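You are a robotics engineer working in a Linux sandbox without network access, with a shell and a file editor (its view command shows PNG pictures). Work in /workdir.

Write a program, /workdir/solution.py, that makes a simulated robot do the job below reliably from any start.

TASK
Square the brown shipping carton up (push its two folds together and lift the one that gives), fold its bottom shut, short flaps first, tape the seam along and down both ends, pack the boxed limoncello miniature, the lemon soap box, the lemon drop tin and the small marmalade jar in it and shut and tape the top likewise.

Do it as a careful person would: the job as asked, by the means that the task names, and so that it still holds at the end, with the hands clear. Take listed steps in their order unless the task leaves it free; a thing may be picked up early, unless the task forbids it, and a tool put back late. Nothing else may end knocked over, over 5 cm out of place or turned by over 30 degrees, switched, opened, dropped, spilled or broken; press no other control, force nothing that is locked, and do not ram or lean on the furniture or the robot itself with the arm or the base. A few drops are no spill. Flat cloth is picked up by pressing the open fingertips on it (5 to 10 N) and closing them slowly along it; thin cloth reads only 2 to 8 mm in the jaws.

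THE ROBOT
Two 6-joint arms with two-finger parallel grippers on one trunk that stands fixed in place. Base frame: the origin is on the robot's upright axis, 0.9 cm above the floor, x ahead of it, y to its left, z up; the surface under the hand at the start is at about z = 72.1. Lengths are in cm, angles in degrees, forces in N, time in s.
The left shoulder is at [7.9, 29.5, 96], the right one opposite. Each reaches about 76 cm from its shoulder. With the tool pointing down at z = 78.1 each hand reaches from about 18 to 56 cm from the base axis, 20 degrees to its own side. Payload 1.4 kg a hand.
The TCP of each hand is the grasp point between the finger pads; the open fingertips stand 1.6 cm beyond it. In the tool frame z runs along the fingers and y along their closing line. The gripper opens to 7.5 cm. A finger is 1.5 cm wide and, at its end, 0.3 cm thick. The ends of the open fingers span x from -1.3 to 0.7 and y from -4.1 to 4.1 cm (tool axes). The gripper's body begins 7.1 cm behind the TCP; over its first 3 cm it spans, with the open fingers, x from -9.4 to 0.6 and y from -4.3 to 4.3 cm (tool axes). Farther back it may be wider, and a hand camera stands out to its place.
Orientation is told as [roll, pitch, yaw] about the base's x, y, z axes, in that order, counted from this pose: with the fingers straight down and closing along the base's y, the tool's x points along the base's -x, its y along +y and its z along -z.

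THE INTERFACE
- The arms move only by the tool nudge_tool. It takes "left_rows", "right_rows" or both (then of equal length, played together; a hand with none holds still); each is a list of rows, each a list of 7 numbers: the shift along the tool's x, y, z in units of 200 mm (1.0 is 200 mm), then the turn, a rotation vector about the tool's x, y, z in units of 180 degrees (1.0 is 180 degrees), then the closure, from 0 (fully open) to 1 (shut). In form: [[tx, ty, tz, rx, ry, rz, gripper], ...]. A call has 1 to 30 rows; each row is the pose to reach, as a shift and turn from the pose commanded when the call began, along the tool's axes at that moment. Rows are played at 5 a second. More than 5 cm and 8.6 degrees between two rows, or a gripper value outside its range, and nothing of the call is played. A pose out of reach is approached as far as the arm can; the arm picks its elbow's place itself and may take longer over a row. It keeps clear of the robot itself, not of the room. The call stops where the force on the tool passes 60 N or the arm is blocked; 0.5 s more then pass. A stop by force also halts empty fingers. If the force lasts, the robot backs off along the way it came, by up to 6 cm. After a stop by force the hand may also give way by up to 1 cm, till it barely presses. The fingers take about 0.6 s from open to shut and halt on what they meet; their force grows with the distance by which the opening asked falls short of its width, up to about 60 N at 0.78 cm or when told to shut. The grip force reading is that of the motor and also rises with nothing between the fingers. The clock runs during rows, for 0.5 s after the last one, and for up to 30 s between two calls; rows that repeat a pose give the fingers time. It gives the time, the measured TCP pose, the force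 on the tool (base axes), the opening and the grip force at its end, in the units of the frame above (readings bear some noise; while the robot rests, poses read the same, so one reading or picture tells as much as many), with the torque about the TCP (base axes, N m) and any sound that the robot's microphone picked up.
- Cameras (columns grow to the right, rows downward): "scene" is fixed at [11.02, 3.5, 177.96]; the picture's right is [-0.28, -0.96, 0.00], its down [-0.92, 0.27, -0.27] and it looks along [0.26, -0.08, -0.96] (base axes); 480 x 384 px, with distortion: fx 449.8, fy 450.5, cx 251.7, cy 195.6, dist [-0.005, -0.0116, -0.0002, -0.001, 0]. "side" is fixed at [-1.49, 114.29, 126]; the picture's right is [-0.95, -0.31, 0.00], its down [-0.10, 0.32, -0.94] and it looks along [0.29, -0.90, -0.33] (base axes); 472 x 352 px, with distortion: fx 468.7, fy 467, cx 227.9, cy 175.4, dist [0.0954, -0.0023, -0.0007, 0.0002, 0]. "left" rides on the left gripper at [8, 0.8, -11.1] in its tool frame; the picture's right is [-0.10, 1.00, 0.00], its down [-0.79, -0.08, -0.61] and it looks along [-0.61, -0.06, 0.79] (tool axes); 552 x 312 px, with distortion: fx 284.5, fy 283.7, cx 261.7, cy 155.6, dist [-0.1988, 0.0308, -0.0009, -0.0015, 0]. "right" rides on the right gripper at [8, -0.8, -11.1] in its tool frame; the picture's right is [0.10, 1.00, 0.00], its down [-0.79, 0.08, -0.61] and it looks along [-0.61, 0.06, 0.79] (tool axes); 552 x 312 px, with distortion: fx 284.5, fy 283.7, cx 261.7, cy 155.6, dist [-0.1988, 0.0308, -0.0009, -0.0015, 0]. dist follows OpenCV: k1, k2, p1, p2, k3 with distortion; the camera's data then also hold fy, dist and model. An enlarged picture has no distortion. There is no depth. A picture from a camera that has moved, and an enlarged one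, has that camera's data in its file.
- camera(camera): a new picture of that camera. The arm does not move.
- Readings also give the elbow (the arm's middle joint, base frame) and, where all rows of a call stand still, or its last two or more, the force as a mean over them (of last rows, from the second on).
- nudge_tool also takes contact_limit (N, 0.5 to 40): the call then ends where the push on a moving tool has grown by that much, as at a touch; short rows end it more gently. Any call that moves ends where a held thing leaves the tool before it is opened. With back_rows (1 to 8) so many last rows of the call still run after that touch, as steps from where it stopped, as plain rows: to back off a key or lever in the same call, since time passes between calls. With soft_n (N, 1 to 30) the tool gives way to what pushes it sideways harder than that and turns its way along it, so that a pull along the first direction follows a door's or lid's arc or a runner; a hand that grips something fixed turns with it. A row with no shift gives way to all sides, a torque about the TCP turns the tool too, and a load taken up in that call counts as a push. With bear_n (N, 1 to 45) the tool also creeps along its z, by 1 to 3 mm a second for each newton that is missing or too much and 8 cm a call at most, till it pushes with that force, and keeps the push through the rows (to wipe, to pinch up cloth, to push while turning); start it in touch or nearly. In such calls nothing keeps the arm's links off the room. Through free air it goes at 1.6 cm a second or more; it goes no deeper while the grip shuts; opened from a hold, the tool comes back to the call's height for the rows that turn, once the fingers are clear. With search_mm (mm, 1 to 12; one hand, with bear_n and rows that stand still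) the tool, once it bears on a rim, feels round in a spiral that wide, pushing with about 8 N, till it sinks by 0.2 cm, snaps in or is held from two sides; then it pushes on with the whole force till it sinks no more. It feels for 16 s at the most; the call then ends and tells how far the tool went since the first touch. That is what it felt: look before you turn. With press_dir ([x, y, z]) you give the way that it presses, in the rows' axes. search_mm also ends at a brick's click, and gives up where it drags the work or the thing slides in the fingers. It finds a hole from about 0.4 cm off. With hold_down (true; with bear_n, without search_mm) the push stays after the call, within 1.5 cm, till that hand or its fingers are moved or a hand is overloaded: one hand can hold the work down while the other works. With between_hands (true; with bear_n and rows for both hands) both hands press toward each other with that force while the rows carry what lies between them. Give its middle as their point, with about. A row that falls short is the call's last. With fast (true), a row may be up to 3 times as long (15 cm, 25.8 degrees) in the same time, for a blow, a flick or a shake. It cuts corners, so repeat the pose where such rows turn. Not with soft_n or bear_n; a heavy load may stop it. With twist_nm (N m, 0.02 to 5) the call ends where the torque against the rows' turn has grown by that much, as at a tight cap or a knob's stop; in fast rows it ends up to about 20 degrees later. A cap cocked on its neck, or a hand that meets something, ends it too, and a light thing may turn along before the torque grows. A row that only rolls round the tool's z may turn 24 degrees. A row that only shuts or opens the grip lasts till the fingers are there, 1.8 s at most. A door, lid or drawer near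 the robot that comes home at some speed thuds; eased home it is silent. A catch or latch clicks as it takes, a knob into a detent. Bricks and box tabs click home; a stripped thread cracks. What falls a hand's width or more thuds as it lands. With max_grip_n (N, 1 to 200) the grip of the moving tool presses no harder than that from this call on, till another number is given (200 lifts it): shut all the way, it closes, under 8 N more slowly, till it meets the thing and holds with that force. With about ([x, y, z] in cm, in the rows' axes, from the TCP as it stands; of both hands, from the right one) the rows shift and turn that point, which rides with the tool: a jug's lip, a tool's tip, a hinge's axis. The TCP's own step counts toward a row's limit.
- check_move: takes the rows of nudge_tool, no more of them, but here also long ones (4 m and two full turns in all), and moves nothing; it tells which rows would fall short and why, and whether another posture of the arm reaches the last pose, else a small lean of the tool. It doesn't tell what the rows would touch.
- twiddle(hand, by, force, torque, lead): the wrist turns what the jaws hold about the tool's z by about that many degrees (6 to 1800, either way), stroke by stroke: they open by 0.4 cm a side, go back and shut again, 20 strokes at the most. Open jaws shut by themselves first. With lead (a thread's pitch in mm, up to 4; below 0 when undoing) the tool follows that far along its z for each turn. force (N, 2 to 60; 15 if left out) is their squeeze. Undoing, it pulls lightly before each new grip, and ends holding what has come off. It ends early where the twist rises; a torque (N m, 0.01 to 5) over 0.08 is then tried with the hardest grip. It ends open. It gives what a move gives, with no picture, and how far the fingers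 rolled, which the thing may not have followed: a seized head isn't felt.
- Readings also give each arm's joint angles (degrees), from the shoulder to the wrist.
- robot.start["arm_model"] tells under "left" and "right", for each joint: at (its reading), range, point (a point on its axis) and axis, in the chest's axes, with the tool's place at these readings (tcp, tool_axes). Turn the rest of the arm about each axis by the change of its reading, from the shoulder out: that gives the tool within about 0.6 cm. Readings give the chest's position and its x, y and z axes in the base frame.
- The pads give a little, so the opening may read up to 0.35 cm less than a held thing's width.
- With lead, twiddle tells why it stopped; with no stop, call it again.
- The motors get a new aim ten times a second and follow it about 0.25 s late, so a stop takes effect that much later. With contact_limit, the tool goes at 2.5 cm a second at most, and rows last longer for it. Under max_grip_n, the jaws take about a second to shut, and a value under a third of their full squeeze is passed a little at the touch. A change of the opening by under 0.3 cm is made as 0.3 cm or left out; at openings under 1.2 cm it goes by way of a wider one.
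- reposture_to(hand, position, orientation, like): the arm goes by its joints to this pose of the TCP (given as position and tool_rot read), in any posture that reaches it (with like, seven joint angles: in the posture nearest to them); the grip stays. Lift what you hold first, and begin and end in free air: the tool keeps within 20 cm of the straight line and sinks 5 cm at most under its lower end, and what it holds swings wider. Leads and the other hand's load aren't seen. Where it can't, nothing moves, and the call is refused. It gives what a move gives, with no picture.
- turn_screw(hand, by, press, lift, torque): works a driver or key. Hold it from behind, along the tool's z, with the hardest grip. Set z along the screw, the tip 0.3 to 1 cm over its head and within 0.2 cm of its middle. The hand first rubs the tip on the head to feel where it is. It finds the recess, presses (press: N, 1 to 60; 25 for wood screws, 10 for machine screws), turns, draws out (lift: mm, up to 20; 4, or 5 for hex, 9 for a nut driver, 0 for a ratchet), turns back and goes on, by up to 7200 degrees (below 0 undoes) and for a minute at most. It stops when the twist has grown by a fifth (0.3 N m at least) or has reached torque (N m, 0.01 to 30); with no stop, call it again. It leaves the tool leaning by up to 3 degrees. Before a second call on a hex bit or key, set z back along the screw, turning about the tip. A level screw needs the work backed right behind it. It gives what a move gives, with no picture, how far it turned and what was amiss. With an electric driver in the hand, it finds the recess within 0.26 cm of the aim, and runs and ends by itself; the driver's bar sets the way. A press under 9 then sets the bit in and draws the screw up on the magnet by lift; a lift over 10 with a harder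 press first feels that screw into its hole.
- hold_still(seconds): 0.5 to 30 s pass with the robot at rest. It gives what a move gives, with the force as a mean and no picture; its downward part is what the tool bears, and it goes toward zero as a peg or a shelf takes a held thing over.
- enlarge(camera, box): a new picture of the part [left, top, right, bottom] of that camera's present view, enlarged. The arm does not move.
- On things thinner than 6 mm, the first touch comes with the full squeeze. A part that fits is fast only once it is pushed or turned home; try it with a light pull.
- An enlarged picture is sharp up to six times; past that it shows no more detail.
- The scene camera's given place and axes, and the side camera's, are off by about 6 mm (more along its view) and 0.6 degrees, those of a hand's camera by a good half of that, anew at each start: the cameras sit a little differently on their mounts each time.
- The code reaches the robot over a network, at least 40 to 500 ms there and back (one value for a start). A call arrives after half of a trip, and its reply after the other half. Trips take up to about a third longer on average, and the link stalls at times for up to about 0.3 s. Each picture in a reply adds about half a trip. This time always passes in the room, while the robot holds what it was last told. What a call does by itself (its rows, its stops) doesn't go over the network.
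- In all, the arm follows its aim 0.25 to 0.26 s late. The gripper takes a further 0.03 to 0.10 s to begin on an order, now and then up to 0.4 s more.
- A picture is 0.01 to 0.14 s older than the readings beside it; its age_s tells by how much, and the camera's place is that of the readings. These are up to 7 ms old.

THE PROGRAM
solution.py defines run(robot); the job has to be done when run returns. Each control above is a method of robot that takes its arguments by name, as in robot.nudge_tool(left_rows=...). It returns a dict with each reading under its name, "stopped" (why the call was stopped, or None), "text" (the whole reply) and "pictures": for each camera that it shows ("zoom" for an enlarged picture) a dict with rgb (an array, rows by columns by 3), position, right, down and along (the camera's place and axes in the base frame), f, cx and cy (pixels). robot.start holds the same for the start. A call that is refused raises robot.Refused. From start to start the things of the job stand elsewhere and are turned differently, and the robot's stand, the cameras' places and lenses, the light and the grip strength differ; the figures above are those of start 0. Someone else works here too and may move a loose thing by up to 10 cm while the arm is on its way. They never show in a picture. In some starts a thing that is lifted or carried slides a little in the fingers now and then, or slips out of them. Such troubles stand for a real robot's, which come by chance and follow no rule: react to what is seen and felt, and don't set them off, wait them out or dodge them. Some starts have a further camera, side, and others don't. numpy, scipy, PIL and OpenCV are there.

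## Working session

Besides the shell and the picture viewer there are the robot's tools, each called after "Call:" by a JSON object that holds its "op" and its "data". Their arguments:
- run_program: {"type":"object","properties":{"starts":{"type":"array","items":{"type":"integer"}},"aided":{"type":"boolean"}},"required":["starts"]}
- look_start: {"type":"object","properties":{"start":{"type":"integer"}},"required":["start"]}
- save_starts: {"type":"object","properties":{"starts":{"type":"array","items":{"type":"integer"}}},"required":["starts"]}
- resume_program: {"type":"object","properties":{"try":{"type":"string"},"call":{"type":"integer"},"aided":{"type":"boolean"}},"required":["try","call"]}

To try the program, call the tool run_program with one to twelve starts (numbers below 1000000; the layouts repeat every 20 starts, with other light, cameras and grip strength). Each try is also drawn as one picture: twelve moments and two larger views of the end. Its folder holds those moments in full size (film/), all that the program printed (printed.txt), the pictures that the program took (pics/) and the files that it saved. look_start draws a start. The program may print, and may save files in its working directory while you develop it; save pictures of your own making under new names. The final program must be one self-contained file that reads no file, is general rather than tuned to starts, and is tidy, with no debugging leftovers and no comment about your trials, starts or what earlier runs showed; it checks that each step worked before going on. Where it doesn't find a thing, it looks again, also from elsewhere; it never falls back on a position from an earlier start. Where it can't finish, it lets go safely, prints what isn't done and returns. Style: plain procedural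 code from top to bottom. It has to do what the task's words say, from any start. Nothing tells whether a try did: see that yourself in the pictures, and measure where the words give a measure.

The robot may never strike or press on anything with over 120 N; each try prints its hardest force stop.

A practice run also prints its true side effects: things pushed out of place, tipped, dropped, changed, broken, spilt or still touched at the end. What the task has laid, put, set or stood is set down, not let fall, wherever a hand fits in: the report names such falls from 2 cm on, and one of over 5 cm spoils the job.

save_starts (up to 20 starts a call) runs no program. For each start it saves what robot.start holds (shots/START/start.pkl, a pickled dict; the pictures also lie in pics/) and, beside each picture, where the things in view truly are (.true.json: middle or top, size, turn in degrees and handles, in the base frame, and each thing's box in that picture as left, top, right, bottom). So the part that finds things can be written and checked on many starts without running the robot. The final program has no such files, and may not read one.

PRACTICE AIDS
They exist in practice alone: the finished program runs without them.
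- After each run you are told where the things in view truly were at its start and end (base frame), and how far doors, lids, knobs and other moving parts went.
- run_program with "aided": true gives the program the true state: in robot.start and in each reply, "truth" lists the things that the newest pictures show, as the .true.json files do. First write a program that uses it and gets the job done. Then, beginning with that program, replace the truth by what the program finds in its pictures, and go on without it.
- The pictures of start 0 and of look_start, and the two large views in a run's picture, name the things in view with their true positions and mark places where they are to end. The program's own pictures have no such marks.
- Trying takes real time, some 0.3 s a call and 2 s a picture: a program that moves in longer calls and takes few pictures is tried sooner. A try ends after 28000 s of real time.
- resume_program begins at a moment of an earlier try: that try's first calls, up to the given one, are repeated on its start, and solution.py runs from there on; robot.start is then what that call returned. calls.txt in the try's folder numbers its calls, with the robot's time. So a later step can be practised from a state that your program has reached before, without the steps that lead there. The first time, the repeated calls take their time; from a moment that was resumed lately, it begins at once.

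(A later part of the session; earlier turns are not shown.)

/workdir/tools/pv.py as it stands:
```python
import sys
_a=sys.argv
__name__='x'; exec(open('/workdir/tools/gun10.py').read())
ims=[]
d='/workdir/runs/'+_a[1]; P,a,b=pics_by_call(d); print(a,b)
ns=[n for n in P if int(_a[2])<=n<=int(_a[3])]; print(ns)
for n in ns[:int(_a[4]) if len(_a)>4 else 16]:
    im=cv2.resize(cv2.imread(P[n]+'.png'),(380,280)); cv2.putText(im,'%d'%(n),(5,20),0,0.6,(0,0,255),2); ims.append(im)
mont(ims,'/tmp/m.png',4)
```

View /tmp/seams.png

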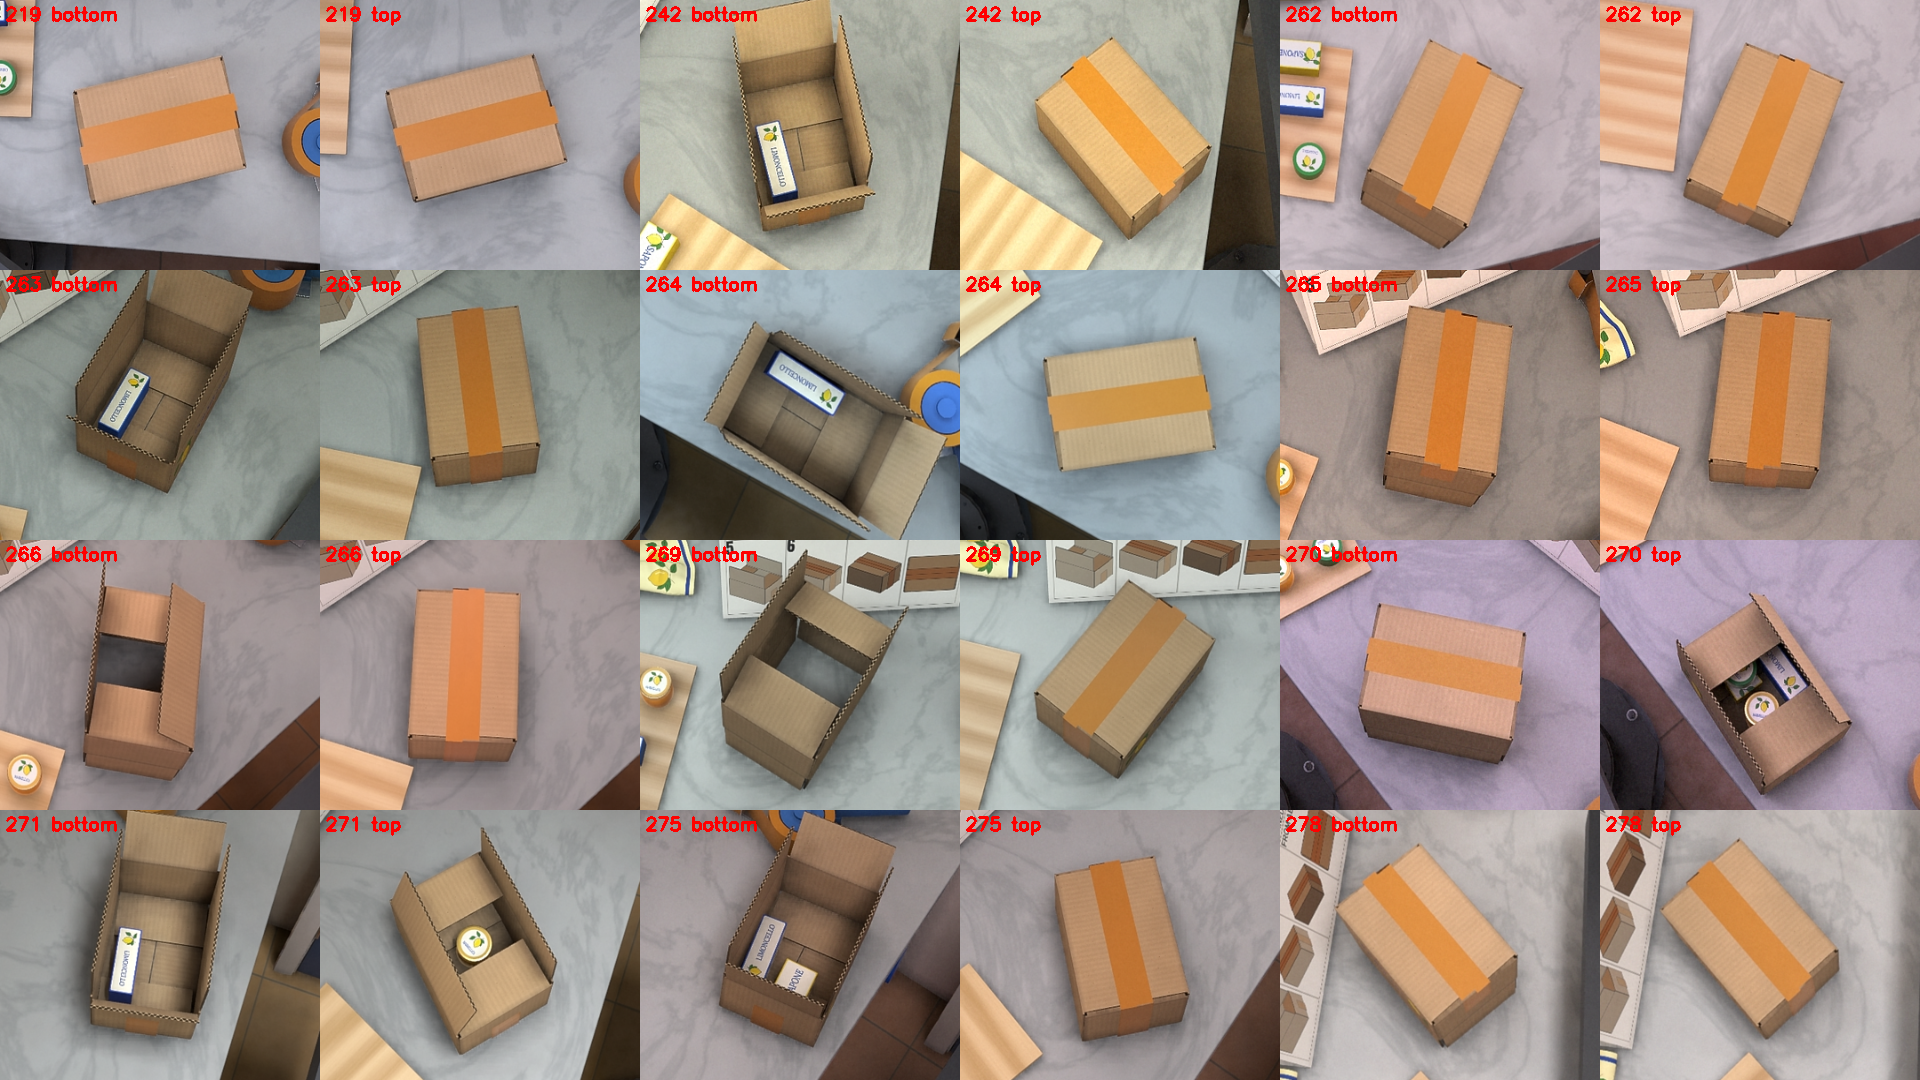

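View /tmp/m.png

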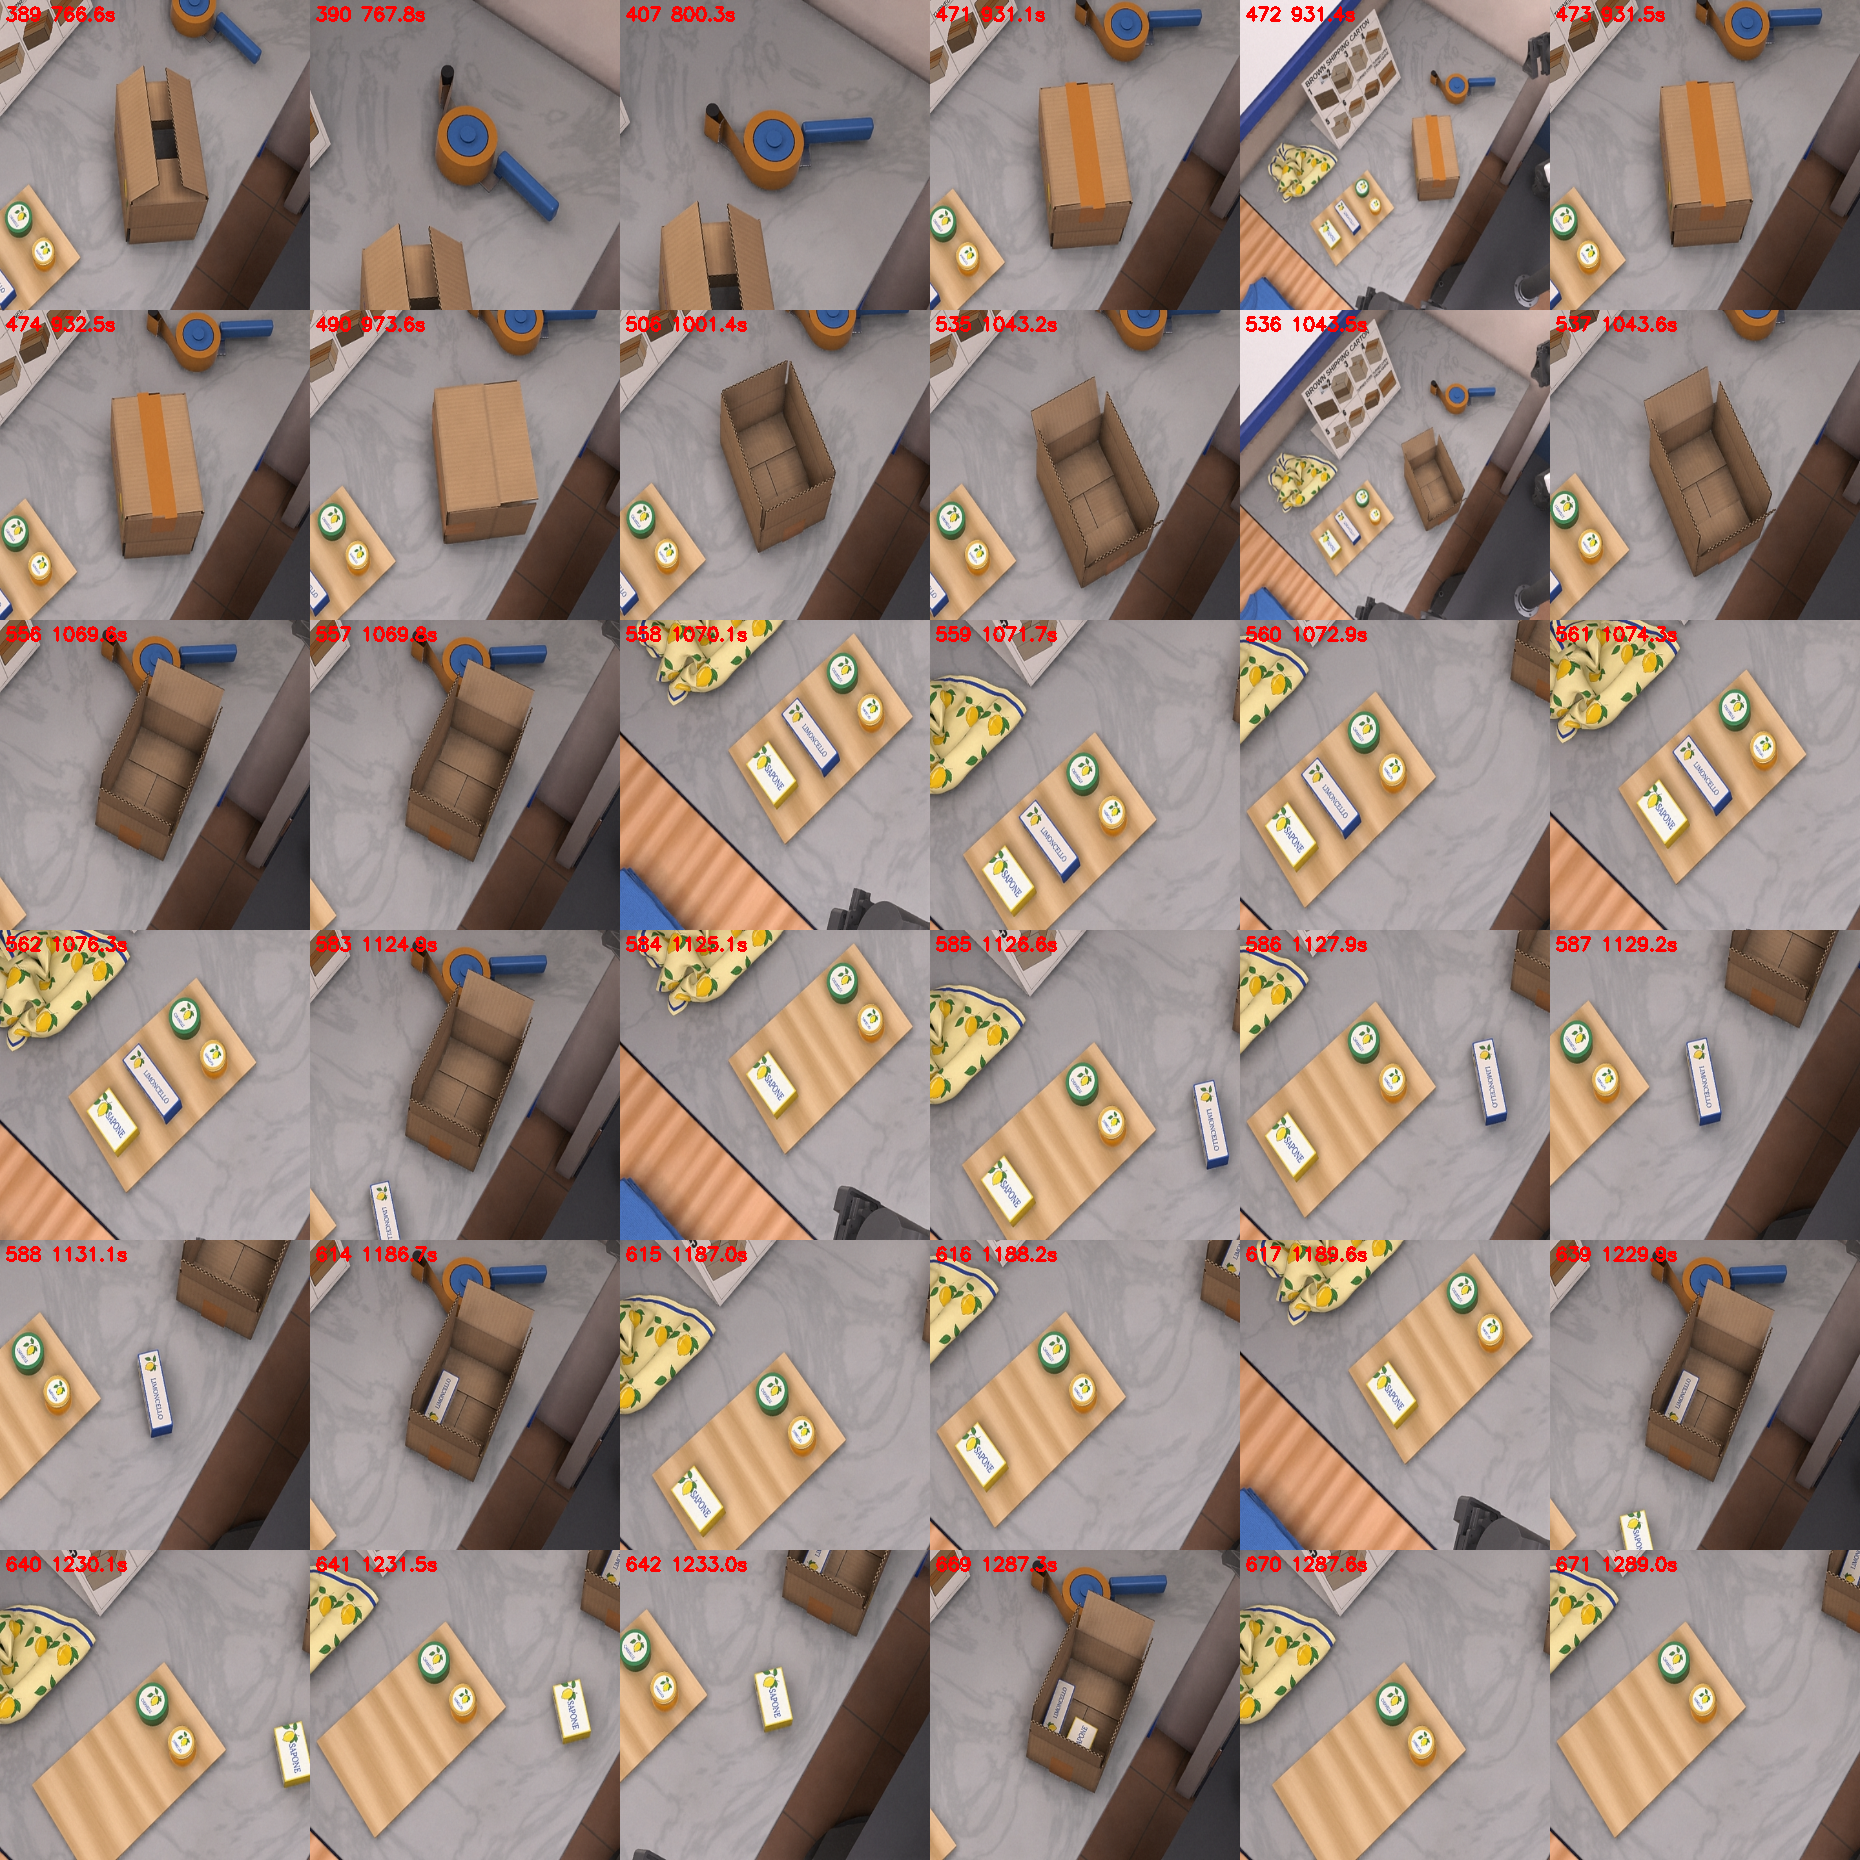

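```bash
cd /workdir && python3 tools/pv.py 131_start275 672 1085 32 && python3 -c "
from PIL import Image
im=Image.open('/tmp/m.png'); im.resize((im.width*3//4,im.height*3//4)).save('/tmp/m2.png')"; cmp solution.py runs/131_start275/solution.py && echo same
```

```text
121 121
[673, 692, 693, 694, 696, 720, 721, 723, 736, 737, 739, 758, 759, 761, 800, 810, 811, 812, 822, 861, 869, 895, 914, 958, 992, 993, 995, 1059, 1060, 1061, 1062, 1064, 1079]
same
```

View /tmp/m2.png

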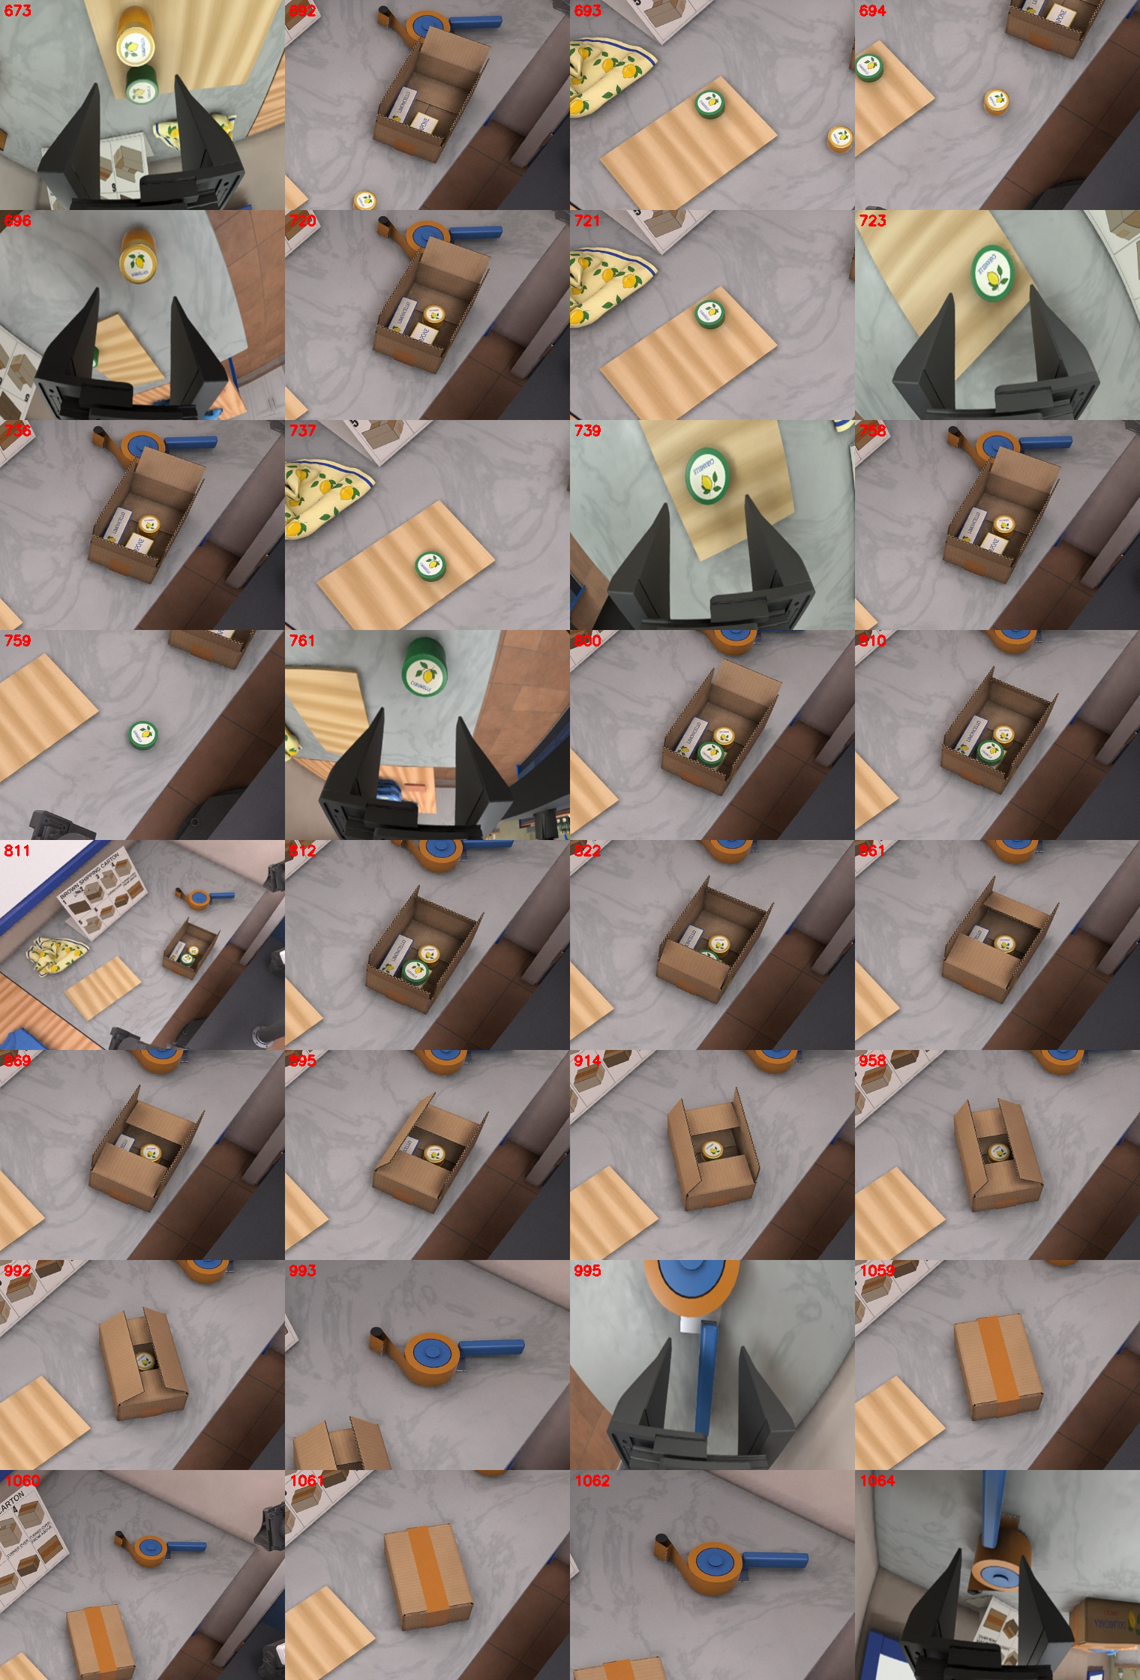

